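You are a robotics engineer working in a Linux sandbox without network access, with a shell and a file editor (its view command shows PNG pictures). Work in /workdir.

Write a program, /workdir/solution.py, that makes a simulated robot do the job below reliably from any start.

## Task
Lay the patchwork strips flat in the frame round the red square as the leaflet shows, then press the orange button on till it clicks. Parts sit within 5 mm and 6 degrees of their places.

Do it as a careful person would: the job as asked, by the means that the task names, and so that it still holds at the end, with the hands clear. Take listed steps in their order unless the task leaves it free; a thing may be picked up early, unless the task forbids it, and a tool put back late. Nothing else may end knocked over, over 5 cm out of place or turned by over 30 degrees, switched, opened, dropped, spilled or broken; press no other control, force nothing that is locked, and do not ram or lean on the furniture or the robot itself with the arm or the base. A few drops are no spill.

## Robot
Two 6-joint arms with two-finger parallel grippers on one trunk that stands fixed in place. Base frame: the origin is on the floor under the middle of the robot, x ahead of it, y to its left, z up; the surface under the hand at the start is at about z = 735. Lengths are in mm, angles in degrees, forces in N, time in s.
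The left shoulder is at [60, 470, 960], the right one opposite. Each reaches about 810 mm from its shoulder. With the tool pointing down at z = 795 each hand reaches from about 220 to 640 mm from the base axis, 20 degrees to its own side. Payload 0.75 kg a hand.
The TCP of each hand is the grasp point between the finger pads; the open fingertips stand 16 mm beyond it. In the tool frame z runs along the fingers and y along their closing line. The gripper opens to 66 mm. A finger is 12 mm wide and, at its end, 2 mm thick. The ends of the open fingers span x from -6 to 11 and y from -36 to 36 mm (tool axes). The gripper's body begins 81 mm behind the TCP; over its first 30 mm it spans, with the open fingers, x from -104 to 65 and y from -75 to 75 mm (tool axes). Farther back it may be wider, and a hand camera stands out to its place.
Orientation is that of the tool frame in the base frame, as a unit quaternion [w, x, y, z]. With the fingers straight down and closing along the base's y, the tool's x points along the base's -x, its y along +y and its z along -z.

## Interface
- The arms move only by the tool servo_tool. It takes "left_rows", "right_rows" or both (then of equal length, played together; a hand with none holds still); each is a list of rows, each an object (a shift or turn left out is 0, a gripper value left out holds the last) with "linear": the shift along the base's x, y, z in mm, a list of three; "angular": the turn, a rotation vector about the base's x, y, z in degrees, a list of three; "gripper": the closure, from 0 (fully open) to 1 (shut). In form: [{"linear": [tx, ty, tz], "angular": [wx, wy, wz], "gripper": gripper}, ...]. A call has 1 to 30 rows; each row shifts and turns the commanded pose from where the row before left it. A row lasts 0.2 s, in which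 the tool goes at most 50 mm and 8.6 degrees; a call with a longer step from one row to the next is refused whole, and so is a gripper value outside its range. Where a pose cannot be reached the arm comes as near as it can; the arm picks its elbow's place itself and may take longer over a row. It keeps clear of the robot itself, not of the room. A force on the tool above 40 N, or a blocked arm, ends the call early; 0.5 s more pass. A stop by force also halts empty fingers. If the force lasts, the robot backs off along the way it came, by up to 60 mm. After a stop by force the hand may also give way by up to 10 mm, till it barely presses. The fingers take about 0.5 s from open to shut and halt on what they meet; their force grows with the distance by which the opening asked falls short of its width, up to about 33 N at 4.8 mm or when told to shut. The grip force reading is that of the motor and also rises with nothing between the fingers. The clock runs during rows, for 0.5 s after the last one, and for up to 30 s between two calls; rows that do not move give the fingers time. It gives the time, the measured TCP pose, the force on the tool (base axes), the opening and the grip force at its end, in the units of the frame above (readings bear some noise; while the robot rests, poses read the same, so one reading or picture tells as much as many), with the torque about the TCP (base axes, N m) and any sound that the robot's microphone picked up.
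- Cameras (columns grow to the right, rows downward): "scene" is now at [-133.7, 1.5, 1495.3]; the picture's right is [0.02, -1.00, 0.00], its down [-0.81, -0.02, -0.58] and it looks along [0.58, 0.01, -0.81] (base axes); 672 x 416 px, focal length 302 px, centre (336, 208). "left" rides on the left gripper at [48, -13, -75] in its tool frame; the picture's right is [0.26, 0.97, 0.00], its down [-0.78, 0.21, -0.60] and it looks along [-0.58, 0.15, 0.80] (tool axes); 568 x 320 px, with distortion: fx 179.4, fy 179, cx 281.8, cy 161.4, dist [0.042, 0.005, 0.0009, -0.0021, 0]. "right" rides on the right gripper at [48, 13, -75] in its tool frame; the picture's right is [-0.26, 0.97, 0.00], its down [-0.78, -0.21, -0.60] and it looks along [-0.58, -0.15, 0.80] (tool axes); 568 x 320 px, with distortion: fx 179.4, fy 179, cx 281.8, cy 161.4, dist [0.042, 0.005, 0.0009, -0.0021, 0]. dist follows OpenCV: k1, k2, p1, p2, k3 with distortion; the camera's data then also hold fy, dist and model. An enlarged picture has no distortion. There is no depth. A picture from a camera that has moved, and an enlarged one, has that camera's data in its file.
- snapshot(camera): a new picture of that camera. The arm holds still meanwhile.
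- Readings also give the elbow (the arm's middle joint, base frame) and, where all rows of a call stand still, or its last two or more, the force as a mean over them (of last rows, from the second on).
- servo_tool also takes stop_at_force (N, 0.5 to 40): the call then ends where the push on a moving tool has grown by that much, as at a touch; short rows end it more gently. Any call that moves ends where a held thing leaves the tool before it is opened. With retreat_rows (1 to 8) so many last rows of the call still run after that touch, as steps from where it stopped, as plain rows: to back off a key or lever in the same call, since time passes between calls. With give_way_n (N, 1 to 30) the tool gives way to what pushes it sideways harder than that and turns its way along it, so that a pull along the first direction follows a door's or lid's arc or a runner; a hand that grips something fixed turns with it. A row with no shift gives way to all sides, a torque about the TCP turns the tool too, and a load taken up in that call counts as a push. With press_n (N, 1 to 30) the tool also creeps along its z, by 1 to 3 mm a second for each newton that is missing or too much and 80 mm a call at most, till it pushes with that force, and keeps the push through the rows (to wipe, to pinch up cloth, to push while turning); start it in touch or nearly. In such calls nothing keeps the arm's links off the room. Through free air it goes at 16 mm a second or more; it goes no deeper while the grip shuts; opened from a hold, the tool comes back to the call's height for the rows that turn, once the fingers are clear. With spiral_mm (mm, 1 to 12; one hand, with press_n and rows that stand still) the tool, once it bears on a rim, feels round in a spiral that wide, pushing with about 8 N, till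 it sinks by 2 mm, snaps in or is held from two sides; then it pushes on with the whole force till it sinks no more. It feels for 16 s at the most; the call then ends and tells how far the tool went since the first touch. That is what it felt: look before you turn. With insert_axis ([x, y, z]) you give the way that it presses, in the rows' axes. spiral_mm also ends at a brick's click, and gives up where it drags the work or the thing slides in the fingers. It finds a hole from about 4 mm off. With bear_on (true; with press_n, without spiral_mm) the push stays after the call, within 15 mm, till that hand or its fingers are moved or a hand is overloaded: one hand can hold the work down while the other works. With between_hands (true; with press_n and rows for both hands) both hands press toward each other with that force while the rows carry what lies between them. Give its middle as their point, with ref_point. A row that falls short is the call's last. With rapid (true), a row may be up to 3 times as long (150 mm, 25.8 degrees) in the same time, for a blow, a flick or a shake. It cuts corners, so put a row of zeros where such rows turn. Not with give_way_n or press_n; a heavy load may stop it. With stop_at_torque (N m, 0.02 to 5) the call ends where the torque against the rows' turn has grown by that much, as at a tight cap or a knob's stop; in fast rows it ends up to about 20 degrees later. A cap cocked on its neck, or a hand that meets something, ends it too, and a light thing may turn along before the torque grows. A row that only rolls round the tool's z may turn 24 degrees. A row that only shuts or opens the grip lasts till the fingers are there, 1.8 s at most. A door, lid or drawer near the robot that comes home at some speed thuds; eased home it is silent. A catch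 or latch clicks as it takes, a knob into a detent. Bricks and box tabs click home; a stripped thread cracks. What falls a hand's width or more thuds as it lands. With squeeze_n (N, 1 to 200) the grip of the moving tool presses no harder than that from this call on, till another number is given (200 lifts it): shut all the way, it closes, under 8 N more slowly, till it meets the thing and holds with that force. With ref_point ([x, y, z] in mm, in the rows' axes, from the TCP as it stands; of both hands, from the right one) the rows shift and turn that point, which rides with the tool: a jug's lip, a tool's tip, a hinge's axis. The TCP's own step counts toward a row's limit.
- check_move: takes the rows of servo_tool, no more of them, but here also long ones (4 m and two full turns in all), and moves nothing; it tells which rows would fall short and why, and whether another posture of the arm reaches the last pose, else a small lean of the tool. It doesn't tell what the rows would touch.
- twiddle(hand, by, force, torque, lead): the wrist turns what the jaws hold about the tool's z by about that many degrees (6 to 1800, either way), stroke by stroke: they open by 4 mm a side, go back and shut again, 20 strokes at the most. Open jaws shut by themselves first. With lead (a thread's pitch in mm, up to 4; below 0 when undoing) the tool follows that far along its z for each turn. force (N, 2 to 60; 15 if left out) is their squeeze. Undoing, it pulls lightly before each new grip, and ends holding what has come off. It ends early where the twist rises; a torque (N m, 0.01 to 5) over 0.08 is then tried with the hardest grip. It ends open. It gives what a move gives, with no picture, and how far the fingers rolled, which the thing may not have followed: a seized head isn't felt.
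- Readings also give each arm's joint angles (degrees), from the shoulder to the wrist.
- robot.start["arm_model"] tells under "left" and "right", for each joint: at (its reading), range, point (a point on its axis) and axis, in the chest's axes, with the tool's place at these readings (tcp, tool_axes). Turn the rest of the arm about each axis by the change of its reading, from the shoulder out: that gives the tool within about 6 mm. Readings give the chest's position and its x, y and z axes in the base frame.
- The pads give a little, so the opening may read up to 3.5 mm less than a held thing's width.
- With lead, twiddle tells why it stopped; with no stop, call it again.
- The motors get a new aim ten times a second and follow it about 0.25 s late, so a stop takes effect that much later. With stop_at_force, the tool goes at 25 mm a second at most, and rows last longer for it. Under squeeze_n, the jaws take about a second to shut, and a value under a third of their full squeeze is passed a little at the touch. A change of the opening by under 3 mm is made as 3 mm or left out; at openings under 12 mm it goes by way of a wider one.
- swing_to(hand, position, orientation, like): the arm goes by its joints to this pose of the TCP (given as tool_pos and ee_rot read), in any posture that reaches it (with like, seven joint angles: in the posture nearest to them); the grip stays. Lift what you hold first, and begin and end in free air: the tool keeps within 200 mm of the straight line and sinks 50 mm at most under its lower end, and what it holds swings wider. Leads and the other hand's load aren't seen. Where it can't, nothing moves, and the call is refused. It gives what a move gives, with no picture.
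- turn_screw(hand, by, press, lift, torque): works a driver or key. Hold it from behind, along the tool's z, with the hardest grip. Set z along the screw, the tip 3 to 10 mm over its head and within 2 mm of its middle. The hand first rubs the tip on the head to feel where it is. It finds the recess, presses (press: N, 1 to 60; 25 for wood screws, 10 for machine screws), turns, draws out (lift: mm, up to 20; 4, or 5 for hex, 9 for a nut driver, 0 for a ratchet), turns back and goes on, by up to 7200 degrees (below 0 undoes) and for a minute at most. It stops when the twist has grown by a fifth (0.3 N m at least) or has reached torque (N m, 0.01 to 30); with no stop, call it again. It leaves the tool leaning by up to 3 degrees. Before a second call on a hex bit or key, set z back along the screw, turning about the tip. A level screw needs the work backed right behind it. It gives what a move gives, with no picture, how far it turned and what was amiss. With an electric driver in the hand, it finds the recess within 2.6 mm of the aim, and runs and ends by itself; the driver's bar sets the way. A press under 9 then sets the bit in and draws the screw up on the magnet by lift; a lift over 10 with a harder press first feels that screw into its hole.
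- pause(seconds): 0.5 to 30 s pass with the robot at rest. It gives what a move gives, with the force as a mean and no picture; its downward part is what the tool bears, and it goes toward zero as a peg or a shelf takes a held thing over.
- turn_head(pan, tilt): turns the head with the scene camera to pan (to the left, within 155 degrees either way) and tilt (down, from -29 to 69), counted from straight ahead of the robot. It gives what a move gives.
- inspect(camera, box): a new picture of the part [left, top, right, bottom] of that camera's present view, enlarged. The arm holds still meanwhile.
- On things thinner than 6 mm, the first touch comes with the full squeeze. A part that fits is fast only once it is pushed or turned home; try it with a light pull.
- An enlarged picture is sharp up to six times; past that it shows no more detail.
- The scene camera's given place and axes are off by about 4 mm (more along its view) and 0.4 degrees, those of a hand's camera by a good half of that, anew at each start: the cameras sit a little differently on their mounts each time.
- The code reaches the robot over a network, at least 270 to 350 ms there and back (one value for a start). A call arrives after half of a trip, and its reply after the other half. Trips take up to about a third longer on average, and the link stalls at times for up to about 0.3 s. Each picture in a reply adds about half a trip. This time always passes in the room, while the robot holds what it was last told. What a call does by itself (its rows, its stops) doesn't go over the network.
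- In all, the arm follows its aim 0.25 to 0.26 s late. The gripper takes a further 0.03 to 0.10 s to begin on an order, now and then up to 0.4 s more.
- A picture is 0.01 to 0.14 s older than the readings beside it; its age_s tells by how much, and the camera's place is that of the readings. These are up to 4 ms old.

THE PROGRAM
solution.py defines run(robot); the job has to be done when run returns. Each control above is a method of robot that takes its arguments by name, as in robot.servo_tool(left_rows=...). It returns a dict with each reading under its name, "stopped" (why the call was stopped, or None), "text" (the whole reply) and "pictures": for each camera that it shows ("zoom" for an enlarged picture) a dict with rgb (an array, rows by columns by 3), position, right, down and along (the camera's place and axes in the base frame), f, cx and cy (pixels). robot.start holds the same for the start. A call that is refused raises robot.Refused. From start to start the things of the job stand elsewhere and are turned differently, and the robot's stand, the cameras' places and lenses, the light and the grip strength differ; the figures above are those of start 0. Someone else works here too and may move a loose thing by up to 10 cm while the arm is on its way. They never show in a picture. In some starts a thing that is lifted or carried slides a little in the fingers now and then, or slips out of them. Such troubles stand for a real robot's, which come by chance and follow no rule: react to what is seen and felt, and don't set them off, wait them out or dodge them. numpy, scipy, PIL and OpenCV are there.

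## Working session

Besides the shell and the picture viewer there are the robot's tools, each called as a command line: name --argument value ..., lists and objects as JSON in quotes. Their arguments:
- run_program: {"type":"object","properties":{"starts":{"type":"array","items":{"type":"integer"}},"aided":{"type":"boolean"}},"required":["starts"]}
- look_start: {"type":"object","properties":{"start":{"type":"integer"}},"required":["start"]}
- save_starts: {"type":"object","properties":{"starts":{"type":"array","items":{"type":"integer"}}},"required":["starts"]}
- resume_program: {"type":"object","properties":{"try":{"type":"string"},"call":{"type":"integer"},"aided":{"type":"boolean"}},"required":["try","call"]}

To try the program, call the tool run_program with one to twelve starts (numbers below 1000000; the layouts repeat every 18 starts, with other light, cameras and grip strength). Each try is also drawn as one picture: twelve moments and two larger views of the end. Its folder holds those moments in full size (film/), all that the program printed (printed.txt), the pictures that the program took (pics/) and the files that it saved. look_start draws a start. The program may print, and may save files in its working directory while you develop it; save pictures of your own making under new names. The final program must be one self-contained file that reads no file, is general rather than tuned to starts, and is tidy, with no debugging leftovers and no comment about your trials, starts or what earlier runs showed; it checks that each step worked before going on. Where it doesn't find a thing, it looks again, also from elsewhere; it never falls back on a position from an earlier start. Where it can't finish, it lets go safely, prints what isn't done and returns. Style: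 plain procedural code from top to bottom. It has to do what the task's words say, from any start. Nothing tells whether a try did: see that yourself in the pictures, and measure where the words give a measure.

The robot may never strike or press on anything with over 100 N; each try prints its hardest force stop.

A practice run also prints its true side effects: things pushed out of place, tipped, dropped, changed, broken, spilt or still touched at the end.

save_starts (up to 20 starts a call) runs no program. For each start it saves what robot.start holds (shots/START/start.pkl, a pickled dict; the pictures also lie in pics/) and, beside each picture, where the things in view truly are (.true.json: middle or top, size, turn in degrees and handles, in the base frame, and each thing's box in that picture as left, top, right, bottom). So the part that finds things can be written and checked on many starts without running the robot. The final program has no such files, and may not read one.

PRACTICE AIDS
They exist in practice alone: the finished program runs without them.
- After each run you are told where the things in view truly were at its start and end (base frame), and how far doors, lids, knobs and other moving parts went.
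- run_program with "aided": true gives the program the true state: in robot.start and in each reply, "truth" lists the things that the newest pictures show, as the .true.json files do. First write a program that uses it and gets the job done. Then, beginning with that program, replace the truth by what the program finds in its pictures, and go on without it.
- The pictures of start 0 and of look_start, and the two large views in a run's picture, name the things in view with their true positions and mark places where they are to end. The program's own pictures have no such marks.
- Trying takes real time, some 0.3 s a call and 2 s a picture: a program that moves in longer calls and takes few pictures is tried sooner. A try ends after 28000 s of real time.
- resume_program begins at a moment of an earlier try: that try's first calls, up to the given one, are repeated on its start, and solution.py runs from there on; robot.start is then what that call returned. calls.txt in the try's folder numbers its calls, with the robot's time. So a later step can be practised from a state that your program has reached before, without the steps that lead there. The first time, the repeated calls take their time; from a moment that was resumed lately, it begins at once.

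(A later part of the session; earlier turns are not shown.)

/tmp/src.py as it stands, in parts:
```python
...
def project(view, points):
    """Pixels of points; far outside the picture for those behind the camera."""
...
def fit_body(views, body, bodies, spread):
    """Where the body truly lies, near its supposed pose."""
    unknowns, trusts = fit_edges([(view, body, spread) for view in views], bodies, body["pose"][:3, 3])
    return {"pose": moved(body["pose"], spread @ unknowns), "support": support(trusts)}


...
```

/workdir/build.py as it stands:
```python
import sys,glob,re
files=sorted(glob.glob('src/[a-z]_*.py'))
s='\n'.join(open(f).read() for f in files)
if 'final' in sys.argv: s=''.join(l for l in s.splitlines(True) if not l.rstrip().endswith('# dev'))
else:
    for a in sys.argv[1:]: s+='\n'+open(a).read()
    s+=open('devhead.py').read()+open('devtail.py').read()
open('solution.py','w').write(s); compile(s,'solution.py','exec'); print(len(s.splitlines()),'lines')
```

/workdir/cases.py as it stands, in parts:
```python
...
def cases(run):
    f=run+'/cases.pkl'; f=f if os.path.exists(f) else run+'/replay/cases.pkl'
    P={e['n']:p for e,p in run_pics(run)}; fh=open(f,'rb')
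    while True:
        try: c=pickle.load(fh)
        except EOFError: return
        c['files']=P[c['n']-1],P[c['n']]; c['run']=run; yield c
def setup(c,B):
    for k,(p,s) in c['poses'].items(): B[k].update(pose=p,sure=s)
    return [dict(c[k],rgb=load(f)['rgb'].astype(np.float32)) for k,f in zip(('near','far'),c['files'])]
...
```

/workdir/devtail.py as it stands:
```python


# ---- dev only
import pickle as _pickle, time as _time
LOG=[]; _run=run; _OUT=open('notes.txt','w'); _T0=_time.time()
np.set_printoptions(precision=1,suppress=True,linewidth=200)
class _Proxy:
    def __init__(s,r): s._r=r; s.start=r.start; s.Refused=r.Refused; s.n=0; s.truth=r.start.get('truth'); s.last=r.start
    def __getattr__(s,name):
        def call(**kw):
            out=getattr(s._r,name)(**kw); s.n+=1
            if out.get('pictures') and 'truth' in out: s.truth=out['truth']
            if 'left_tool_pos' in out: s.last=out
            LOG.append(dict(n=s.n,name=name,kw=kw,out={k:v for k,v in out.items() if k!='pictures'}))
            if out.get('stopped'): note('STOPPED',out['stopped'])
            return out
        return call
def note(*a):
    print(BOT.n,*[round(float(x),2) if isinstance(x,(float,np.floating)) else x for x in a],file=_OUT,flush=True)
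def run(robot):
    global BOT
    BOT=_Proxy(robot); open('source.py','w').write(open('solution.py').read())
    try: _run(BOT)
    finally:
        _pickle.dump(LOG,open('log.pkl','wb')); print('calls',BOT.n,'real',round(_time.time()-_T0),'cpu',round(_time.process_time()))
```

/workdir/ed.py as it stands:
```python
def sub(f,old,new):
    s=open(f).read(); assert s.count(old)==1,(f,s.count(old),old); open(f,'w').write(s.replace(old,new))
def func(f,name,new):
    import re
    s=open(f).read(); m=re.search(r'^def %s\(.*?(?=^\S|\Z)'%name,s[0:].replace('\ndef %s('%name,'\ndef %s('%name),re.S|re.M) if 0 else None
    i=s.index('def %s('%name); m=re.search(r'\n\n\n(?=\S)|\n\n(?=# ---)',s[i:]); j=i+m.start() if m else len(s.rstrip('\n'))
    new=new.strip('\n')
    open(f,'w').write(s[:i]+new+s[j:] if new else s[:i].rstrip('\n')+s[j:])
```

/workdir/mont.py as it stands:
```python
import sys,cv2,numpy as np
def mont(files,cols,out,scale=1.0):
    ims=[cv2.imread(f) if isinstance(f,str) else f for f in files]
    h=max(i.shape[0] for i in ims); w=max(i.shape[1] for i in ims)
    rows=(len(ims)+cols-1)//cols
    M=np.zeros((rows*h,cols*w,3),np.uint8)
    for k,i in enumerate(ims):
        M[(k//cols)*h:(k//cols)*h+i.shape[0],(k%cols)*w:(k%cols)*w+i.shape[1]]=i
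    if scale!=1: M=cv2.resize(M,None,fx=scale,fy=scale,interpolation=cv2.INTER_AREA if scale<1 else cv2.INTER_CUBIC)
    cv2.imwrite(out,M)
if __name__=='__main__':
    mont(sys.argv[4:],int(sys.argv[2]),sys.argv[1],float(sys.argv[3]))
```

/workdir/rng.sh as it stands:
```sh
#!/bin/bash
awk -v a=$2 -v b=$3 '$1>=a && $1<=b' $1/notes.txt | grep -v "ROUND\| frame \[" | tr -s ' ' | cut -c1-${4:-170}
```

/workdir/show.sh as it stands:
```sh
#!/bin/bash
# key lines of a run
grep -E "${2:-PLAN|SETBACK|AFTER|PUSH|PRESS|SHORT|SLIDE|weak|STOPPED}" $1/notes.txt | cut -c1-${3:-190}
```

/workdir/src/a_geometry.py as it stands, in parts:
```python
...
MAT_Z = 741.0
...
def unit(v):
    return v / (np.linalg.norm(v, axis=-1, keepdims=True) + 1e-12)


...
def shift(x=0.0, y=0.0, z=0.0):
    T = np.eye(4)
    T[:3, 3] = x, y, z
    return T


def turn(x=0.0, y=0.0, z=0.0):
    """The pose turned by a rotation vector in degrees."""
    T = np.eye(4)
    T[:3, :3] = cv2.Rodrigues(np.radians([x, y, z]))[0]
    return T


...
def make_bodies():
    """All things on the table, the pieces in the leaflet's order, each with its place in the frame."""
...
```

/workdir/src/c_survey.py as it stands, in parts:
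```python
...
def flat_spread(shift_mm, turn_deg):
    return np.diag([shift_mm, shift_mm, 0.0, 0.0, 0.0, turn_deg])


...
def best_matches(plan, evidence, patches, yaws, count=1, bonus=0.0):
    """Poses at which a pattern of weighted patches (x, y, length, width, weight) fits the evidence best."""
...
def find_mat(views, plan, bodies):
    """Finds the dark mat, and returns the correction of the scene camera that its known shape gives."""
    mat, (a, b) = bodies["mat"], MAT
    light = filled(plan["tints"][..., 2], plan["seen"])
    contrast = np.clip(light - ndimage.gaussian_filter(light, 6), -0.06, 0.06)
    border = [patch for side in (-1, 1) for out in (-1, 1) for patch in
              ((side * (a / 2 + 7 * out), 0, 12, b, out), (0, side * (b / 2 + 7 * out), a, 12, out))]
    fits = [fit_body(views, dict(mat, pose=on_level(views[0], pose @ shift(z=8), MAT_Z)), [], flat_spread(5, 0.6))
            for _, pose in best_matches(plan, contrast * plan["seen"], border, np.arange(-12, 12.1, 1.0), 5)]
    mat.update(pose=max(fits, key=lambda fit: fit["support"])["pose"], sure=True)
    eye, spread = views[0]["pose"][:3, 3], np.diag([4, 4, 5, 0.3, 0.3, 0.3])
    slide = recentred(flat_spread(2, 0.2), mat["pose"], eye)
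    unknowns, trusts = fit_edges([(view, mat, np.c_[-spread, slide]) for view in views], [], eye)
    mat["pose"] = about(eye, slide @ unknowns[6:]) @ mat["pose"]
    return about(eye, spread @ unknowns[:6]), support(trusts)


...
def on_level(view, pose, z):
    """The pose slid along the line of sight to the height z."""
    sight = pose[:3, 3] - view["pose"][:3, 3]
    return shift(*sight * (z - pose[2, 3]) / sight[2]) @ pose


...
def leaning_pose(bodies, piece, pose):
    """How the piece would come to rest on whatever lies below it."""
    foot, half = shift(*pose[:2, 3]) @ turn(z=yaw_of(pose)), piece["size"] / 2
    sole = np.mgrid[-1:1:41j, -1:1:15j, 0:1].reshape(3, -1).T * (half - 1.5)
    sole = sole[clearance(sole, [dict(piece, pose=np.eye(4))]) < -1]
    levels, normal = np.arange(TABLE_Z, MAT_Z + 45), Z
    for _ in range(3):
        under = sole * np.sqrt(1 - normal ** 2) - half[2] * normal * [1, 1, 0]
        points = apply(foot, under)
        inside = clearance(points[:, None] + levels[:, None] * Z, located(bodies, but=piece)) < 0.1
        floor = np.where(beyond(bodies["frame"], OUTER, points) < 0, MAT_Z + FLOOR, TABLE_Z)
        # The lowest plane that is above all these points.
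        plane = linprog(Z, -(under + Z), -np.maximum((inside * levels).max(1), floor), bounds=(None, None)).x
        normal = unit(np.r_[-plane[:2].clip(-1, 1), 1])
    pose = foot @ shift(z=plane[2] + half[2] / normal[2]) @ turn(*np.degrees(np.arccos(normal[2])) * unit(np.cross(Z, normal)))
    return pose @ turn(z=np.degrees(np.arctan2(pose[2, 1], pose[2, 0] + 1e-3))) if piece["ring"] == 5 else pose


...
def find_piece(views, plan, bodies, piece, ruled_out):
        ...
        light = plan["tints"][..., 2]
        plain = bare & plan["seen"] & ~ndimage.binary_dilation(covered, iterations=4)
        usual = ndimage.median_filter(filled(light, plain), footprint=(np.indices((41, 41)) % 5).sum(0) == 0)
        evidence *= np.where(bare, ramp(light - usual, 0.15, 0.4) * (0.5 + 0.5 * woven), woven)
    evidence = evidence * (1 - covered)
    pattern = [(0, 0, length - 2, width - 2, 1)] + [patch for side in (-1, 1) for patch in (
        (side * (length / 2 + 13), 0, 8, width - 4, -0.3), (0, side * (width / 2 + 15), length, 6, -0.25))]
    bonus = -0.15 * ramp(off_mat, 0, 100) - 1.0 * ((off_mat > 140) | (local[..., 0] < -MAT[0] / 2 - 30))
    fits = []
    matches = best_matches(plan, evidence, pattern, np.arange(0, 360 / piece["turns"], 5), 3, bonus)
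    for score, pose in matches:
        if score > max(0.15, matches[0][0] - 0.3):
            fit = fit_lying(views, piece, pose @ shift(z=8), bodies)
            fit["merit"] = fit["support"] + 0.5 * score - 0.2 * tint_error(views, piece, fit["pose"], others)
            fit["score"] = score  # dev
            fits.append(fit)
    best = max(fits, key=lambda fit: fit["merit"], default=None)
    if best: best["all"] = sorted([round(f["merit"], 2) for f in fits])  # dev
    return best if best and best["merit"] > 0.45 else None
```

View /workdir/pics/m.png

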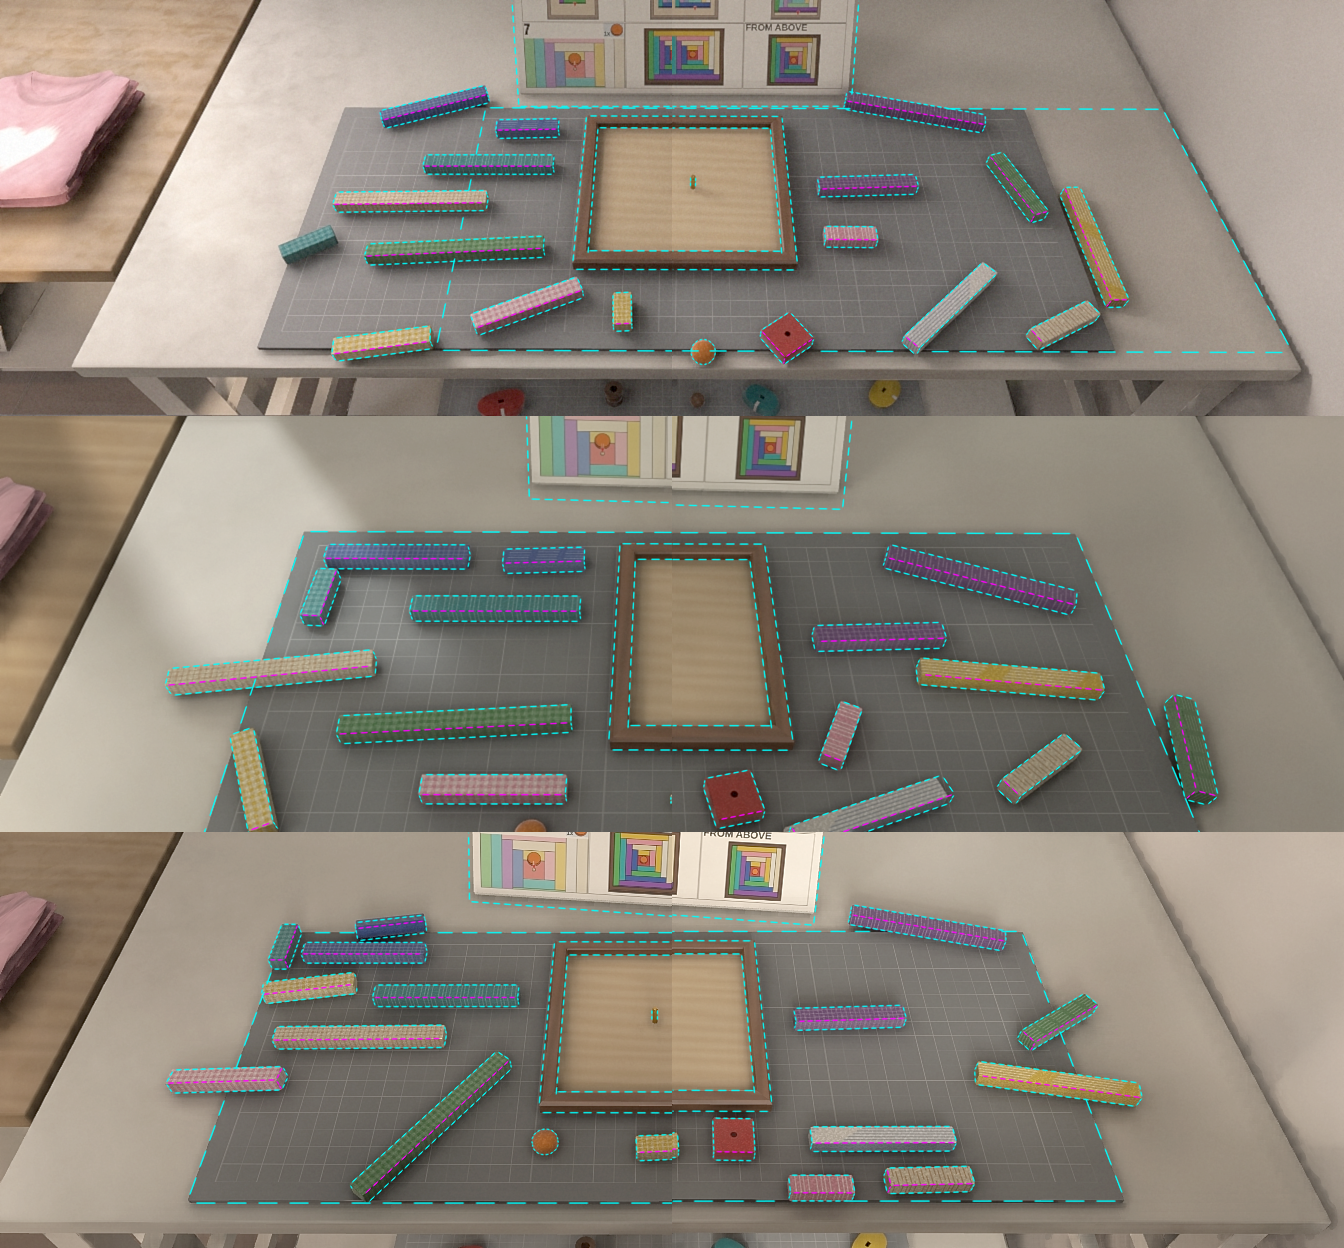

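```bash
cd /workdir && python3 - <<'E'
from ed import *
sub('src/c_survey.py','''    fits = [fit_body(views, dict(mat, pose=on_level(views[0], pose @ shift(z=8), MAT_Z)), [], flat_spread(5, 0.6))
            for _, pose in best_matches(plan, contrast * plan["seen"], border, np.arange(-12, 12.1, 1.0), 5)]
    mat.update(pose=max(fits, key=lambda fit: fit["support"])["pose"], sure=True)
''','''    fits = []
    for score, pose in best_matches(plan, relief * plan["seen"], border, np.arange(-12, 12.1, 1.0), 4):
        guess = dict(mat, pose=on_level(views[0], pose @ shift(z=8), MAT_Z))
        fits.append(dict(fit_body(views, guess, [], flat_spread(5, 0.6)), score=score))
    mat.update(pose=max(fits, key=lambda fit: fit["support"] * fit["score"])["pose"], sure=True)
''')
sub('src/c_survey.py',"    contrast = np.clip(light -","    relief = np.clip(light -")
sub('src/c_survey.py','''    pose = foot @ shift(z=plane[2] + half[2] / normal[2]) @ turn(*np.degrees(np.arccos(normal[2])) * unit(np.cross(Z, normal)))
''','''    tilt = np.degrees(np.arccos(normal[2])) * unit(np.cross(Z, normal))
    pose = foot @ shift(z=plane[2] + half[2] / normal[2]) @ turn(*tilt)
''')
E
python3 t5.py 15 7; cat exp/e7.py; cat exp/e10.py | head -30
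```

```text
15 0.63 [ 0.7 -1.1 -3.8  0.  -0.1 -0. ] [-35.45  -0.95] 19s
      orange 25 d[0. 0. 0.] tilt 21/0 False sup 0.77 sc 0.79 [1.08]
      cream 180 d[ 1. -0.  0.] tilt 0/0 True sup 0.91 sc 0.65 [0.86 1.05 1.2 ]
7 0.73 [-5.   0.9 -1.1 -0.  -0.3 -0.1] [-34.75  -1.27] 16s
      blue 140 d[-7. -0.  2.] tilt 11/90 False sup 0.76 sc 0.96 [1.2]
      orange 25 d[0. 0. 0.] tilt 26/0 False sup 0.81 sc 0.78 [1.12]

_ns=next_step
def next_step(job):
    B=job["bodies"]
    for p in pieces(B):
        if p["turns"]==2 and p["number"]>7 and abs(BOT.start["left_tool_pos"][0]-335.0)>0.3: p["skip"]=True
    return _ns(job)
_ip=in_place
def in_place(bodies,piece): return (piece.get("skip") and bodies["red square"]["laid"]) or _ip(bodies,piece)
def peck(job,arm,piece,plan,spot,clear,force):
    line_up(arm, tool_for(arm, plan, spot + (clear - 2) * Z)); dev_step(job,arm,piece,"over %s"%spot[:2])
    bear_down(arm, force); dev_step(job,arm,piece,"   bear")
    return twist_between(tool_for(arm, plan, 0 * Z), true_pose(arm))[:3]
def fit_on_pin(job,piece,plan):
    arm=plan["arm"]
    clear = PIN_TOP - piece["place"][2, 3] + piece["size"][2] / 2
    carry(job, plan, 0 * Z)
    go_straight(arm, tool_for(arm, plan, (clear + 6) * Z), within=2.5)
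    look_at_held(job, arm, 0.7)
    if piece["ring"]==0:
        r=1.6
        for x,y in ((r,0),(-r,0),(0,r),(0,-r),(0,0),(0,0)):
            off=peck(job,arm,piece,plan,np.array([x,y,0.]),clear,13)
            go_straight(arm, tool_for(arm, plan, [*off[:2],clear + 5]),step=3)
            look_at_held(job, arm, 0.7)
        for k in range(8):
            off=peck(job,arm,piece,plan,k**.5*np.array([np.cos(k*2.4),np.sin(k*2.4),0.]),clear,13)
            if off[2]<clear-5: break
        for h in (7,0):
            go_straight(arm, tool_for(arm, plan, [*off[:2],h]), step=2, free=False); dev_step(job,arm,piece,"h%d"%h)
    else:
        k=piece["tries"]; piece["tries"]+=1; a=k*2.4+BOT.start["left_tool_pos"][0]
        peck(job,arm,piece,plan,max(2.5-k,0)*np.array([np.cos(a),np.sin(a),0.]),clear,13)
        for f in (10,14,18,23,28):
            if arm["clicks"]: break
            bear_down(arm,f); dev_step(job,arm,piece,"press %d clicks %d"%(f,arm["clicks"]))
        if not arm["clicks"]: raise Setback("no click")
    release(arm); dev_step(job,arm,piece,"free"); piece["pose"] = place_of(job["bodies"], piece)
def run(robot):
```

```bash
cd /workdir && cat > exp/e11.py <<'E'

_ip=in_place
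def in_place(bodies,piece): return (piece["turns"]==2 and bodies["red square"]["laid"]) or _ip(bodies,piece)
E
python3 build.py exp/e11.py
```

```text
1823 lines
```

run_program --starts '[7,15]' --aided true

```text
start 7: the program ran to its end; ended at 817 s after 388 calls; force stops 0; side effects: none; picture: runs/022_start7/film.png
truly, at the start (base frame, mm): patchwork frame middle [510.0, -10.0, 755.0], turned -90.0 degrees; red centre square middle [346.0, -97.0, 749.0], turned 176.0 degrees; yellow patchwork strip middle [351.0, -13.0, 749.0], turned -25.0 degrees; pink patchwork strip middle [472.0, -383.0, 749.0], turned 49.0 degrees; teal patchwork strip middle [469.0, 392.0, 749.0], turned 84.0 degrees; blue patchwork strip middle [612.0, 203.0, 749.0], turned -3.0 degrees; cream patchwork strip middle [508.0, -466.0, 747.0], turned 59.0 degrees; yellow patchwork strip middle [326.0, 400.0, 749.0], turned -48.0 degrees; green patchwork strip middle [586.0, -386.0, 749.0], turned -174.0 degrees; purple patchwork strip middle [520.0, -275.0, 749.0], turned 75.0 degrees; pink patchwork strip middle [344.0, 145.0, 749.0], turned 94.0 degrees; white patchwork strip middle [326.0, -206.0, 749.0], turned 96.0 degrees; blue patchwork strip middle [678.0, 353.0, 745.0], turned -95.0 degrees; teal patchwork strip middle [546.0, 220.0, 749.0], turned -90.0 degrees; yellow patchwork strip middle [378.0, -219.0, 749.0], turned -93.0 degrees; cream patchwork strip middle [492.0, 254.0, 749.0], turned 101.0 degrees
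truly, at the end (base frame, mm): patchwork frame middle [420.0, -10.0, 755.0], turned -91.0 degrees; red centre square middle [420.0, -10.0, 756.0], turned 0.0 degrees; yellow patchwork strip middle [449.0, -249.0, 749.0], turned -8.0 degrees; pink patchwork strip middle [472.0, -383.0, 749.0], turned 49.0 degrees; teal patchwork strip middle [469.0, 392.0, 749.0], turned 84.0 degrees; blue patchwork strip middle [612.0, 203.0, 749.0], turned -3.0 degrees; cream patchwork strip middle [508.0, -466.0, 747.0], turned 59.0 degrees; yellow patchwork strip middle [326.0, 400.0, 749.0], turned -48.0 degrees; green patchwork strip middle [586.0, -386.0, 749.0], turned -174.0 degrees; purple patchwork strip middle [520.0, -275.0, 749.0], turned 75.0 degrees; pink patchwork strip middle [354.0, 209.0, 749.0], turned 91.0 degrees; white patchwork strip middle [326.0, -206.0, 749.0], turned 96.0 degrees; blue patchwork strip middle [678.0, 353.0, 745.0], turned -95.0 degrees; teal patchwork strip middle [546.0, 220.0, 749.0], turned -90.0 degrees; yellow patchwork strip middle [378.0, -219.0, 749.0], turned -93.0 degrees; cream patchwork strip middle [492.0, 254.0, 749.0], turned 101.0 degrees
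Looking again: the orange button lies otherwise than it seemed
Looking again: out of reach
Looking again: the orange button is not in the fingers
Looking again: the orange button is nowhere to be seen
Looking again: the orange button is nowhere to be seen
Looking again: the orange button is nowhere to be seen
Looking again: the orange button is nowhere to be seen
Looking again: the orange button is nowhere to be seen
Looking again: the orange button is nowhere to be seen
Looking again: the orange button is nowhere to be seen
Looking again: the orange button is nowhere to be seen
Looking again: the orange button is nowhere to be seen
Not done. Not in place: orange button
calls 388 real 712 cpu 164

start 15: the program ran to its end; ended at 523 s after 249 calls; force stops 0; side effects: none; picture: runs/022_start15/film.png
truly, at the start (base frame, mm): patchwork frame middle [510.0, -10.0, 755.0], turned -90.0 degrees; red centre square middle [304.0, -107.0, 749.0], turned 35.0 degrees; yellow patchwork strip middle [335.0, 48.0, 749.0], turned 2.0 degrees; pink patchwork strip middle [435.0, -190.0, 749.0], turned -90.0 degrees; teal patchwork strip middle [423.0, 409.0, 749.0], turned 121.0 degrees; blue patchwork strip middle [608.0, 180.0, 749.0], turned -88.0 degrees; cream patchwork strip middle [320.0, -400.0, 749.0], turned -63.0 degrees; yellow patchwork strip middle [296.0, 295.0, 749.0], turned 99.0 degrees; green patchwork strip middle [512.0, -400.0, 749.0], turned 18.0 degrees; purple patchwork strip middle [513.0, -220.0, 749.0], turned -88.0 degrees; pink patchwork strip middle [342.0, 150.0, 749.0], turned -66.0 degrees; white patchwork strip middle [342.0, -286.0, 749.0], turned 132.0 degrees; blue patchwork strip middle [648.0, 306.0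, 749.0], turned 111.0 degrees; teal patchwork strip middle [546.0, 220.0, 749.0], turned -90.0 degrees; yellow patchwork strip middle [430.0, -468.0, 743.0], turned 1.0 degrees; cream patchwork strip middle [487.0, 304.0, 749.0], turned -89.0 degrees
truly, at the end (base frame, mm): patchwork frame middle [507.0, -2.0, 755.0], turned -89.0 degrees; red centre square middle [507.0, -3.0, 756.0], turned 0.0 degrees; yellow patchwork strip middle [480.0, 159.0, 749.0], turned 27.0 degrees; pink patchwork strip middle [435.0, -190.0, 749.0], turned -90.0 degrees; teal patchwork strip middle [423.0, 409.0, 749.0], turned 121.0 degrees; blue patchwork strip middle [608.0, 180.0, 749.0], turned -88.0 degrees; cream patchwork strip middle [320.0, -400.0, 749.0], turned -64.0 degrees; yellow patchwork strip middle [296.0, 295.0, 749.0], turned 99.0 degrees; green patchwork strip middle [512.0, -400.0, 749.0], turned 18.0 degrees; purple patchwork strip middle [513.0, -220.0, 749.0], turned -88.0 degrees; pink patchwork strip middle [355.0, 218.0, 749.0], turned -99.0 degrees; white patchwork strip middle [342.0, -286.0, 749.0], turned 132.0 degrees; blue patchwork strip middle [648.0, 306.0, 749.0], turned 111.0 degrees; teal patchwork strip middle [546.0, 220.0, 749.0], turned -90.0 degrees; yellow patchwork strip middle [430.0, -468.0, 743.0], turned 1.0 degrees; cream patchwork strip middle [487.0, 304.0, 749.0], turned -89.0 degrees
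Looking again: the orange button lies otherwise than it seemed
Looking again: the orange button lies otherwise than it seemed
Looking again: the orange button lies otherwise than it seemed
Looking again: the orange button lies otherwise than it seemed
Done: the strips lie in the frame and the button has clicked on.
calls 249 real 421 cpu 81
```

```bash
cd /workdir && ./show.sh runs/022_start7 "PLAN|SETBACK|AFTER|SLIDE|slid|shut|found|SHORT" 170 | head -40; echo; ./show.sh runs/022_start15 "PLAN|SETBACK|AFTER|SLIDE|slid|shut|found|SHORT" 170; ls runs/022_start7/*.jpg | xargs -n1 basename | tr '\n' ' '
```

```text
9   found blue 140 mm strip [671.3 358.  747.4] False 0.79 [1.2] ERR [-6.7  5.   2.4] yaw -0.4 tilt 11/90
9   found orange button [291.6 -51.5 746.8] False 0.83 [1.1] 
9   found cream 80 mm strip [ 512.9 -463.4  746.5] False 0.69 [1.1] ERR [ 4.9  2.6 -0.5] yaw -4.8 tilt 2/7
33 PLAN red square right mat cost 3.59 direct inf grip [ 0. 90.  7.] slant 0 roll 0 [ 446.9 -178. ]
41   shut 38.4 depth 10.62
53   found red square [ 445.5 -178.3  749. ] True 0.68 [1.1] ERR [ 1.2 -1.2  0. ] yaw -0.2 tilt 0/0
53 PLAN yellow 40 mm strip right mat cost 3.85 direct inf grip [ -4.6 180.    7. ] slant 0 roll 0 [ 452.6 -244.7]
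61   shut 18.4 depth 10.91
73   found yellow 40 mm strip [ 451.7 -244.9  749. ] True 0.91 [1.3] ERR [ 2.3 -0.8  0. ] yaw 1.7 tilt 0/0
73 PLAN pink 120 mm strip left mat cost 3.83 direct inf grip [ -4.6 180.    7. ] slant 0 roll 0 [352.4 212.6]
81   shut 18.4 depth 9.45
93   found pink 120 mm strip [351.2 213.2 749. ] True 0.89 [1.2] ERR [-3.2 -0.7  0. ] yaw 0.3 tilt 0/0
93 PLAN orange button right mat cost 3.99 direct inf grip [4.6 0.  7. ] slant 0 roll 0 [ 537.1 -167.3]
96 SETBACK the orange button lies otherwise than it seemed
101 PLAN orange button right mat cost 5.72 direct inf grip [ -4. 150.   7.] slant 8 roll 0 [ 537.1 -167.3]
107 SETBACK out of reach
112 PLAN orange button right mat cost 4.15 direct inf grip [ 6.1  0.  14. ] slant 0 roll 0 [ 537.1 -167.3]
124   shut 0.0 depth 6.72
125 SETBACK the orange button is not in the fingers
130 SLIDE -95.39
141       slid [ 7.6 -1.6  3.5  0.7 -1.3 -0.4] [5.8 1.4 1. ]
147 PLAN red square right frame cost -0.07 direct -0.07 grip [4.6 0.  7. ] slant 0 roll 0 [421.   -5.2]
156   shut 38.4 depth 10.08
176 AFTER red square True [-0.2 -0.2  0.3  0. ] 0.77
201 SETBACK the orange button is nowhere to be seen
224 SETBACK the orange button is nowhere to be seen
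247 SETBACK the orange button is nowhere to be seen
270 SETBACK the orange button is nowhere to be seen
293 SETBACK the orange button is nowhere to be seen
316 SETBACK the orange button is nowhere to be seen
339 SETBACK the orange button is nowhere to be seen
362 SETBACK the orange button is nowhere to be seen
385 SETBACK the orange button is nowhere to be seen

9   found yellow 100 mm strip [297.  290.9 751.9] False 0.9 [1.3] ERR [ 1.  -4.1  2.9] yaw -2.2 tilt 3/0
9   found orange button [290.2 -23.  745.9] False 0.76 [1.1] 
33 PLAN red square right mat cost 3.73 direct inf grip [ 0. 90.  7.] slant 0 roll 0 [ 340.9 -190.3]
41   shut 38.8 depth 11.1
53   found red square [ 340.2 -190.6  749. ] True 0.88 [1.4] ERR [-2.2  1.1  0. ] yaw 0.4 tilt 0/0
53 PLAN yellow 40 mm strip left mat cost 3.72 direct inf grip [ -4.6 180.    7. ] slant 0 roll 0 [482.8 153.8]
61   shut 18.6 depth 11.66
73   found yellow 40 mm strip [482.7 154.4 749. ] True 0.8 [1.3] ERR [ 0.2 -0.   0. ] yaw 0.3 tilt 0/0
73 PLAN pink 120 mm strip left mat cost 3.89 direct inf grip [ -4.6 180.    7. ] slant 0 roll 0 [356.8 214.1]
81   shut 18.6 depth 10.99
93   found pink 120 mm strip [357.3 214.5 749. ] True 0.87 [1.3] ERR [-0.2  1.1  0. ] yaw 0.1 tilt 0/0
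93 PLAN orange button right mat cost 3.96 direct inf grip [4.6 0.  7. ] slant 0 roll 0 [ 422.7 -274. ]
96 SETBACK the orange button lies otherwise than it seemed
101 PLAN orange button right mat cost 4.43 direct inf grip [ 6.1  0.  14. ] slant 0 roll 0 [ 422.7 -274. ]
104 SETBACK the orange button lies otherwise than it seemed
109 PLAN orange button right mat cost 4.07 direct inf grip [4.6 0.  7. ] slant 0 roll 0 [ 422.7 -274. ]
112 SETBACK the orange button lies otherwise than it seemed
117 PLAN orange button right mat cost 4.38 direct inf grip [ 6.1  0.  14. ] slant 0 roll 0 [ 422.7 -274. ]
120 SETBACK the orange button lies otherwise than it seemed
125 PLAN orange button right mat cost 4.05 direct inf grip [4.6 0.  7. ] slant 0 roll 0 [ 422.7 -274. ]
133   shut 23.8 depth 6.86
145   found orange button [ 421.7 -270.9  748. ] True 0.88 [1.2] 
145 SLIDE -97.47
153       slid [ 8.1 -1.9  3.4  0.6 -1.5 -0.6] [ 1.6 -6.8  2.3]
159 PLAN red square right frame cost -0.11 direct -0.11 grip [4.6 0.  7. ] slant 0 roll 0 [422.8 -14.6]
169   shut 38.6 depth 11.39
190 AFTER red square True [-0.3 -0.2  0.4  0. ] 0.77
195 PLAN orange button right frame cost -0.11 direct -0.11 grip [4.6 0.  7. ] slant 0 roll 0 [422.7 -14.7]
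203   shut 23.9 depth 10.15
229 AFTER orange button True [ 0.1  0.  -0.   0. ] 0.82
234 SLIDE 89.96
243       slid [-6.2  6.2  1.4  0.3  0.5  0.8] [-5.  -2.8  0.6]
look0017.jpg look0019.jpg look0029.jpg look0031.jpg look0036.jpg look0039.jpg look0045.jpg look0056.jpg look0059.jpg look0065.jpg look0076.jpg look0079.jpg look0085.jpg look0096.jpg look0104.jpg look0107.jpg look0115.jpg look0118.jpg look0133.jpg look0136.jpg look0150.jpg look0153.jpg look0160.jpg look0164.jpg look0176.jpg look0184.jpg look0187.jpg look0190.jpg look0194.jpg look0197.jpg look0200.jpg look0207.jpg look0210.jpg look0213.jpg look0217.jpg look0220.jpg look0223.jpg look0230.jpg look0233.jpg look0236.jpg look0240.jpg look0243.jpg look0246.jpg look0253.jpg look0256.jpg look0259.jpg look0263.jpg look0266.jpg look0269.jpg look0276.jpg look0279.jpg look0282.jpg look0286.jpg look0289.jpg look0292.jpg look0299.jpg look0302.jpg look0305.jpg look0309.jpg look0312.jpg look0315.jpg look0322.jpg look0325.jpg look0328.jpg look0332.jpg look0335.jpg look0338.jpg look0345.jpg look0348.jpg look0351.jpg look0355.jpg look0358.jpg look0361.jpg look0368.jpg look0371.jpg look0374.jpg look0378.jpg look0381.jpg look0384.jpg round0009.jpg round0053.jpg round0073.jpg round0093.jpg round0101.jpg round0112.jpg round0130.jpg round0147.jpg round0181.jpg round0204.jpg round0227.jpg round0250.jpg round0273.jpg round0296.jpg round0319.jpg round0342.jpg round0365.jpg round0388.jpg 
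```

```bash
cd /workdir && ./rng.sh runs/022_start7 93 126 220; echo; ./rng.sh runs/022_start15 93 134 220; cat t15.py; cd runs/022_start7; python3 ../../mont.py /tmp/o.png 1 1 look0096.jpg look0107.jpg look0118.jpg
```

```text
93 found pink 120 mm strip [351.2 213.2 749. ] True 0.89 [1.2] ERR [-3.2 -0.7 0. ] yaw 0.3 tilt 0/0
93 PLAN orange button right mat cost 3.99 direct inf grip [4.6 0. 7. ] slant 0 roll 0 [ 537.1 -167.3]
93 travel 17 0.0
96 look [-6.9 3. -0.6 -0.2 1.9 1.5] marks 0.66/168 fing 0.00/0 piece 0.92/18 0.00/0 g 0 [0.92, 0.88, 0.72] [ 2.9 -0.7 -4.8 -0.6 29.7 0.1] 
96 SETBACK the orange button lies otherwise than it seemed
97 miss [-0.2 1.1 0.4 0. 0.1 0.2]
97 travel 17 0.0
101 PLAN orange button right mat cost 5.72 direct inf grip [ -4. 150. 7.] slant 8 roll 0 [ 537.1 -167.3]
101 travel 21 0.0
104 look [-0.8 -0.6 -0.5 0.2 -0.3 -0.1] marks 0.69/55 fing 0.68/15 piece 0.83/13 0.00/0 g 0 [0.83, 0.85, 0.65] [-1.9 0.9 0. 0. 0. 0.2] 
105 miss [ 0.4 0.8 2.5 0.1 -0.4 0. ]
107 look [-0.2 0.4 0. 0.1 0.2 -0. ] marks 0.59/54 fing 0.68/14 piece 0.77/18 0.00/0 g 2 [0.86, 0.9, 0.77] [ -0.7 -0.9 4.6 -0.4 -34.2 -1.1] 
107 SETBACK out of reach
108 miss [ 0.7 0.1 -0.8 -0.1 0.1 0.2]
108 travel 21 0.0
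112 PLAN orange button right mat cost 4.15 direct inf grip [ 6.1 0. 14. ] slant 0 roll 0 [ 537.1 -167.3]
112 travel 17 0.0
115 look [-0.6 -0.6 0.9 0.1 0.1 0.3] marks 0.66/177 fing 0.00/0 piece 0.83/16 0.00/0 g 2 [0.91, 0.92, 0.83] [-1.3 -0. -1.4 0.8 3.6 0.5] 
116 miss [ 0.1 0.3 -2.5 -0.1 0.1 -0.1]
118 look [ 0.1 -0.1 -0.1 0.2 -0.3 -0.1] marks 0.65/119 fing 0.09/1 piece 0.87/18 0.00/0 g 0 [0.87, 0.89, 0.74] [ 2.7 -0.8 -3.2 -0.3 30.6 -0. ] 
119 miss [-2.5 2.2 4.7 0.2 -0.1 -0.9]
120 miss [-1.9 2.4 4.7 0.2 0. -0.5]
121 miss [-1. 3. 4.8 0.4 0.3 -0.4]
122 miss [-0.7 3.2 4.7 0.5 0.2 -0.4]
123 miss [-0.6 3.2 4.7 0.4 -0.2 -0.1]
124 shut 0.0 depth 6.72
125 miss [ 3. -6.1 -14.8 -1.1 0. 0.7]
125 SETBACK the orange button is not in the fingers
126 miss [ 3.1 -2.9 -5.9 -0.1 -0.3 0.3]
126 travel 16 0.0

93 found pink 120 mm strip [357.3 214.5 749. ] True 0.87 [1.3] ERR [-0.2 1.1 0. ] yaw 0.1 tilt 0/0
93 PLAN orange button right mat cost 3.96 direct inf grip [4.6 0. 7. ] slant 0 roll 0 [ 422.7 -274. ]
93 travel 17 0.0
96 look [-2. -3. -1.1 0.1 0. 0.7] marks 0.71/159 fing 0.08/2 piece 0.88/18 0.00/0 g 0 [0.88, 0.8, 0.73] [ 0.9 -1.4 -3.9 0.1 21.6 -0. ] 
96 SETBACK the orange button lies otherwise than it seemed
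97 miss [ 1.1 2.2 1.2 0.2 -0.2 -0.2]
97 travel 17 0.0
101 PLAN orange button right mat cost 4.43 direct inf grip [ 6.1 0. 14. ] slant 0 roll 0 [ 422.7 -274. ]
101 travel 18 0.0
104 look [ 1.8 3.7 3.9 -0.2 0.6 0.3] marks 0.74/59 fing 0.77/19 piece 0.74/18 0.82/16 g 2 [0.79, 0.8, 0.78] [ -0.9 1.2 2.8 0.1 -24.3 -0.1] 
104 SETBACK the orange button lies otherwise than it seemed
105 miss [ 0.3 -0. -1.7 -0.3 0.1 0.2]
105 travel 17 0.0
109 PLAN orange button right mat cost 4.07 direct inf grip [4.6 0. 7. ] slant 0 roll 0 [ 422.7 -274. ]
109 travel 18 0.0
112 look [-0.1 -0.6 -0.5 0. -0. 0.1] marks 0.70/164 fing 0.08/1 piece 0.91/18 0.00/0 g 0 [0.91, 0.85, 0.77] [ 0.7 -1.6 -2.8 -0.1 24.3 -0.1] 
112 SETBACK the orange button lies otherwise than it seemed
113 miss [ 0.3 2.3 -1.9 0.1 0.1 -0. ]
113 travel 17 0.0
117 PLAN orange button right mat cost 4.38 direct inf grip [ 6.1 0. 14. ] slant 0 roll 0 [ 422.7 -274. ]
117 travel 17 0.0
120 look [-0.1 0.2 0.8 0.1 0.3 -0.1] marks 0.67/58 fing 0.83/22 piece 0.74/18 0.83/16 g 2 [0.8, 0.79, 0.78] [ -0.8 1.6 2.9 -0.3 -24.2 -0. ] 
120 SETBACK the orange button lies otherwise than it seemed
121 miss [ 0.9 -0.1 -2.7 -0.1 -0.1 0.2]
121 travel 17 0.0
125 PLAN orange button right mat cost 4.05 direct inf grip [4.6 0. 7. ] slant 0 roll 0 [ 422.7 -274. ]
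125 travel 17 0.0
128 look [ 0.5 0.1 -0.2 -0. 0.1 -0.1] marks 0.71/162 fing 0.01/1 piece 0.78/18 0.00/0 g 2 [0.89, 0.88, 0.78] [-0.6 -0.9 -0.5 -0.4 2. -0.2] 
129 miss [-2. -0. -0.5 0.1 -0.2 0.2]
131 look [-1.4 0.1 0.2 0.3 -0.1 -0.1] marks 0.68/105 fing 0.00/0 piece 0.88/18 0.00/0 g 0 [0.88, 0.83, 0.76] [ 0.6 -0.4 -2.4 0.7 22.2 0.1] 
132 miss [-0.4 -0.2 0.6 0.2 0.2 -0.3]
133 shut 23.8 depth 6.86
134 miss [ 1. 1.2 -2.4 -0.2 -0.1 -0.2]
134 travel 15 0.0
from cases import *
# close-ups of the fits of given cases: raw | guess 0 | guess 1
B=make_bodies(); run=sys.argv[1]; ns=[int(a) for a in sys.argv[2:]]; ims=[]
for c in cases(run):
    if c['n'] not in ns: continue
    F=fit_case(c,B); near,far=setup(c,B); p=B[c['piece']]
    for f in F[:2]:
        ch=f['tool']@inverse(c['tool']); v=dict(near,pose=ch@near['pose'],covers=[dict(k,pose=ch@k['pose']) for k in near['covers']])
        im=draw(v,[dict(p,pose=f['pose'])],2); px=project(v,corners_of(p,F[0]['pose']))*2
        cx=int(np.clip(np.clip(px,0,[1136,640]).mean(0)[0],200,936)); ims.append(im[:,cx-200:cx+200])
        print(c['n'],c['piece'],round(f['support'],2),c['opening'])
mont(ims,len(ims) if len(ims)<5 else 6,'/tmp/o.png',1 if len(ims)<5 else .8)
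```

View /tmp/o.png

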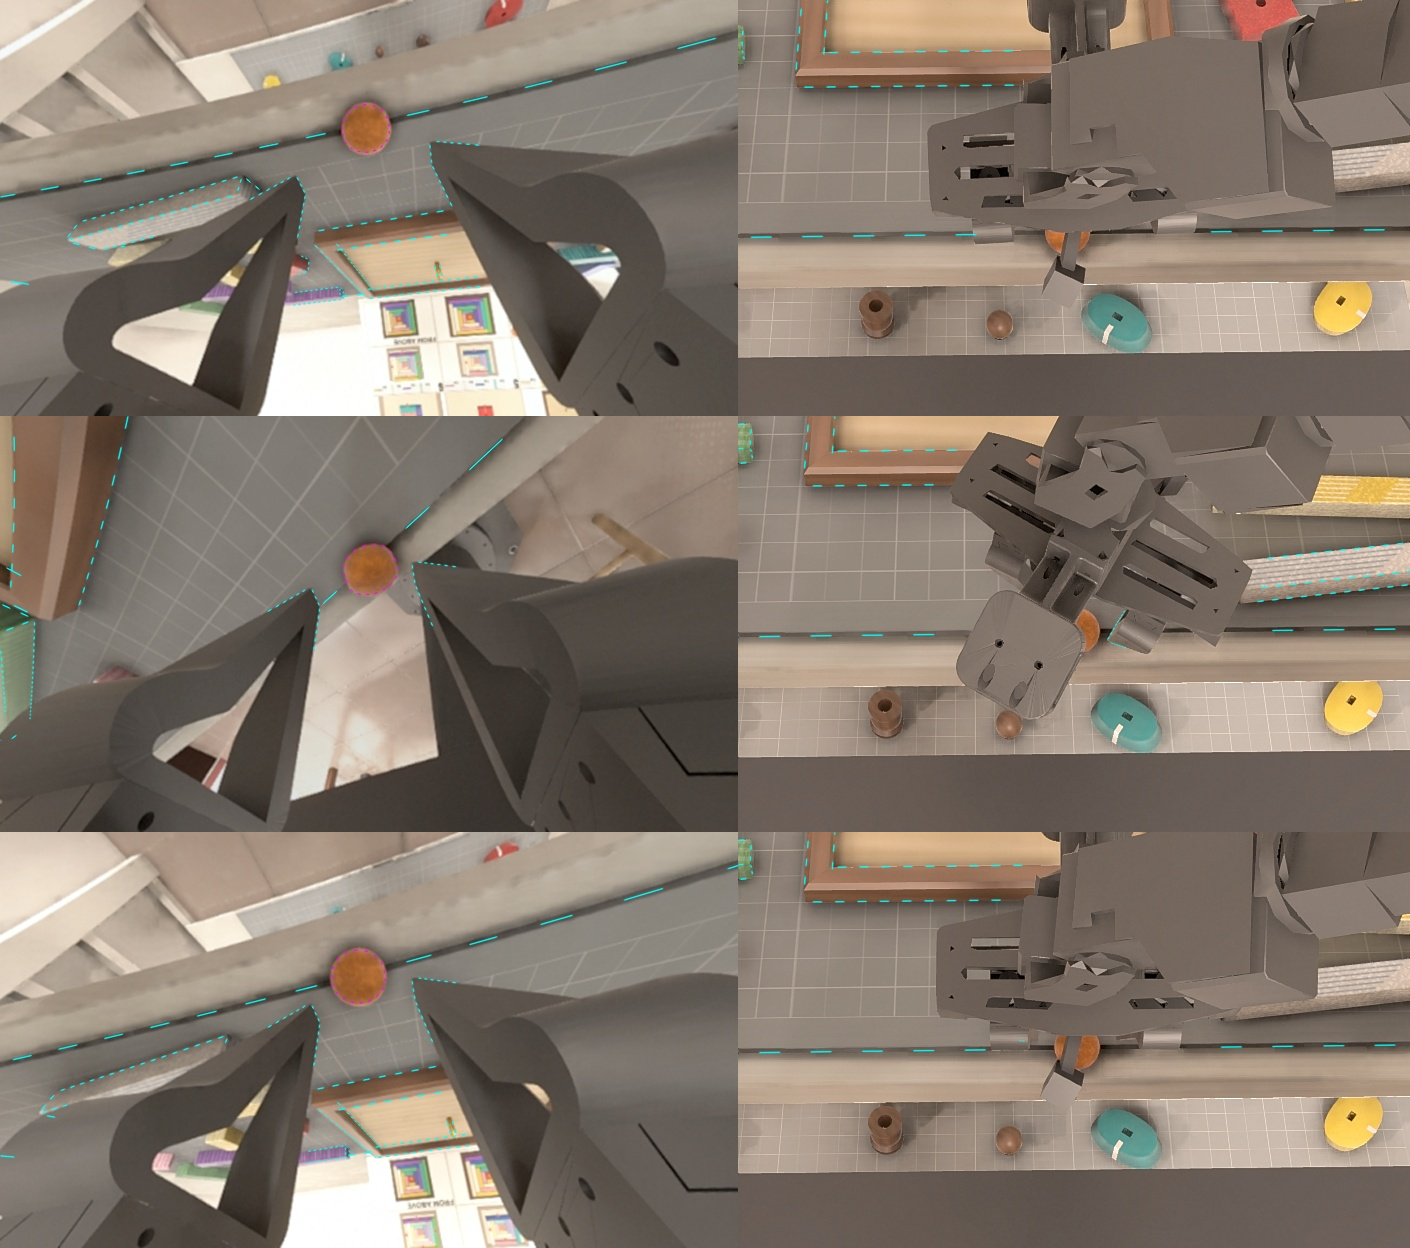

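```bash
cd /workdir && cat cases.py; cat > t20.py <<'E'
from cases import *
B=make_bodies(); ims=[]
for run,ns in (('runs/022_start7',(96,104,107,118)),('runs/022_start15',(104,120,131,198,201))):
  for c in cases(run):
    if c['n'] not in ns: continue
    near,far=setup(c,B); p=B[c['piece']]
    for v in (near,far):
        px=project(v,c['guesses'][0][0][:3,3]); r=int(v['f'][0]*24/np.linalg.norm(v['pose'][:3,3]-c['guesses'][0][0][:3,3]))
        im=cv2.getRectSubPix(v['rgb'],(2*r,2*r),tuple(map(float,px))); im=cv2.resize(im,(220,220),interpolation=cv2.INTER_CUBIC).clip(0,255).astype(np.uint8)[:,:,::-1].copy()
        cv2.putText(im,str(c['n']),(2,14),0,.5,(0,255,255)); ims.append(im)
mont(ims,6,'/tmp/o.png',1)
E
python3 t20.py; ls runs/022_start15/*.jpg | xargs -n1 basename | tr '\n' ' '
```

```text
from dev import *
import os
def cases(run):
    f=run+'/cases.pkl'; f=f if os.path.exists(f) else run+'/replay/cases.pkl'
    P={e['n']:p for e,p in run_pics(run)}; fh=open(f,'rb')
    while True:
        try: c=pickle.load(fh)
        except EOFError: return
        c['files']=P[c['n']-1],P[c['n']]; c['run']=run; yield c
def setup(c,B):
    for k,(p,s) in c['poses'].items(): B[k].update(pose=p,sure=s)
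    return [dict(c[k],rgb=load(f)['rgb'].astype(np.float32)) for k,f in zip(('near','far'),c['files'])]
def fit_case(c,B,guesses=None):
    near,far=setup(c,B); piece=B[c['piece']]; tool=c['tool']; origin=tool[:3,3]
    hand, still = c['doubt'] * np.diag([2, 2, 2, 0.7, 0.7, 0.7]), np.zeros((6, 6))
    marks = [(near, body, np.c_[-hand, still]) for body in located(B, but=piece) if body["sure"]]
    marks.append((dict(far, covers=far["covers"][::2]), fingertips(c, tool), np.c_[hand, still]))
    fits=[]
    for pose,spread,favour in guesses or c['guesses']:
        own = np.c_[hand if c["held"] else still, recentred(spread, pose, origin)]
        links = [(near, dict(piece, pose=pose), own - np.c_[hand, still]),(far, dict(piece, pose=pose), own)]
        u,t = fit_edges(marks + links, located(B), origin)
        fits.append(dict(tool=moved(tool, hand @ u[:6]),pose=about(origin, own @ u) @ pose,marks=support(t[:len(marks)]),support=support(t[-2:]),favour=favour,nfar=len(t[-1])))
    return fits
look0017.jpg look0019.jpg look0029.jpg look0031.jpg look0036.jpg look0039.jpg look0045.jpg look0056.jpg look0059.jpg look0065.jpg look0076.jpg look0079.jpg look0085.jpg look0096.jpg look0104.jpg look0112.jpg look0120.jpg look0128.jpg look0131.jpg look0137.jpg look0148.jpg look0151.jpg look0162.jpg look0165.jpg look0173.jpg look0177.jpg look0190.jpg look0198.jpg look0201.jpg look0207.jpg look0210.jpg look0217.jpg look0229.jpg look0237.jpg look0240.jpg round0009.jpg round0053.jpg round0073.jpg round0093.jpg round0101.jpg round0109.jpg round0117.jpg round0125.jpg round0145.jpg round0159.jpg round0195.jpg round0234.jpg round0249.jpg 
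```

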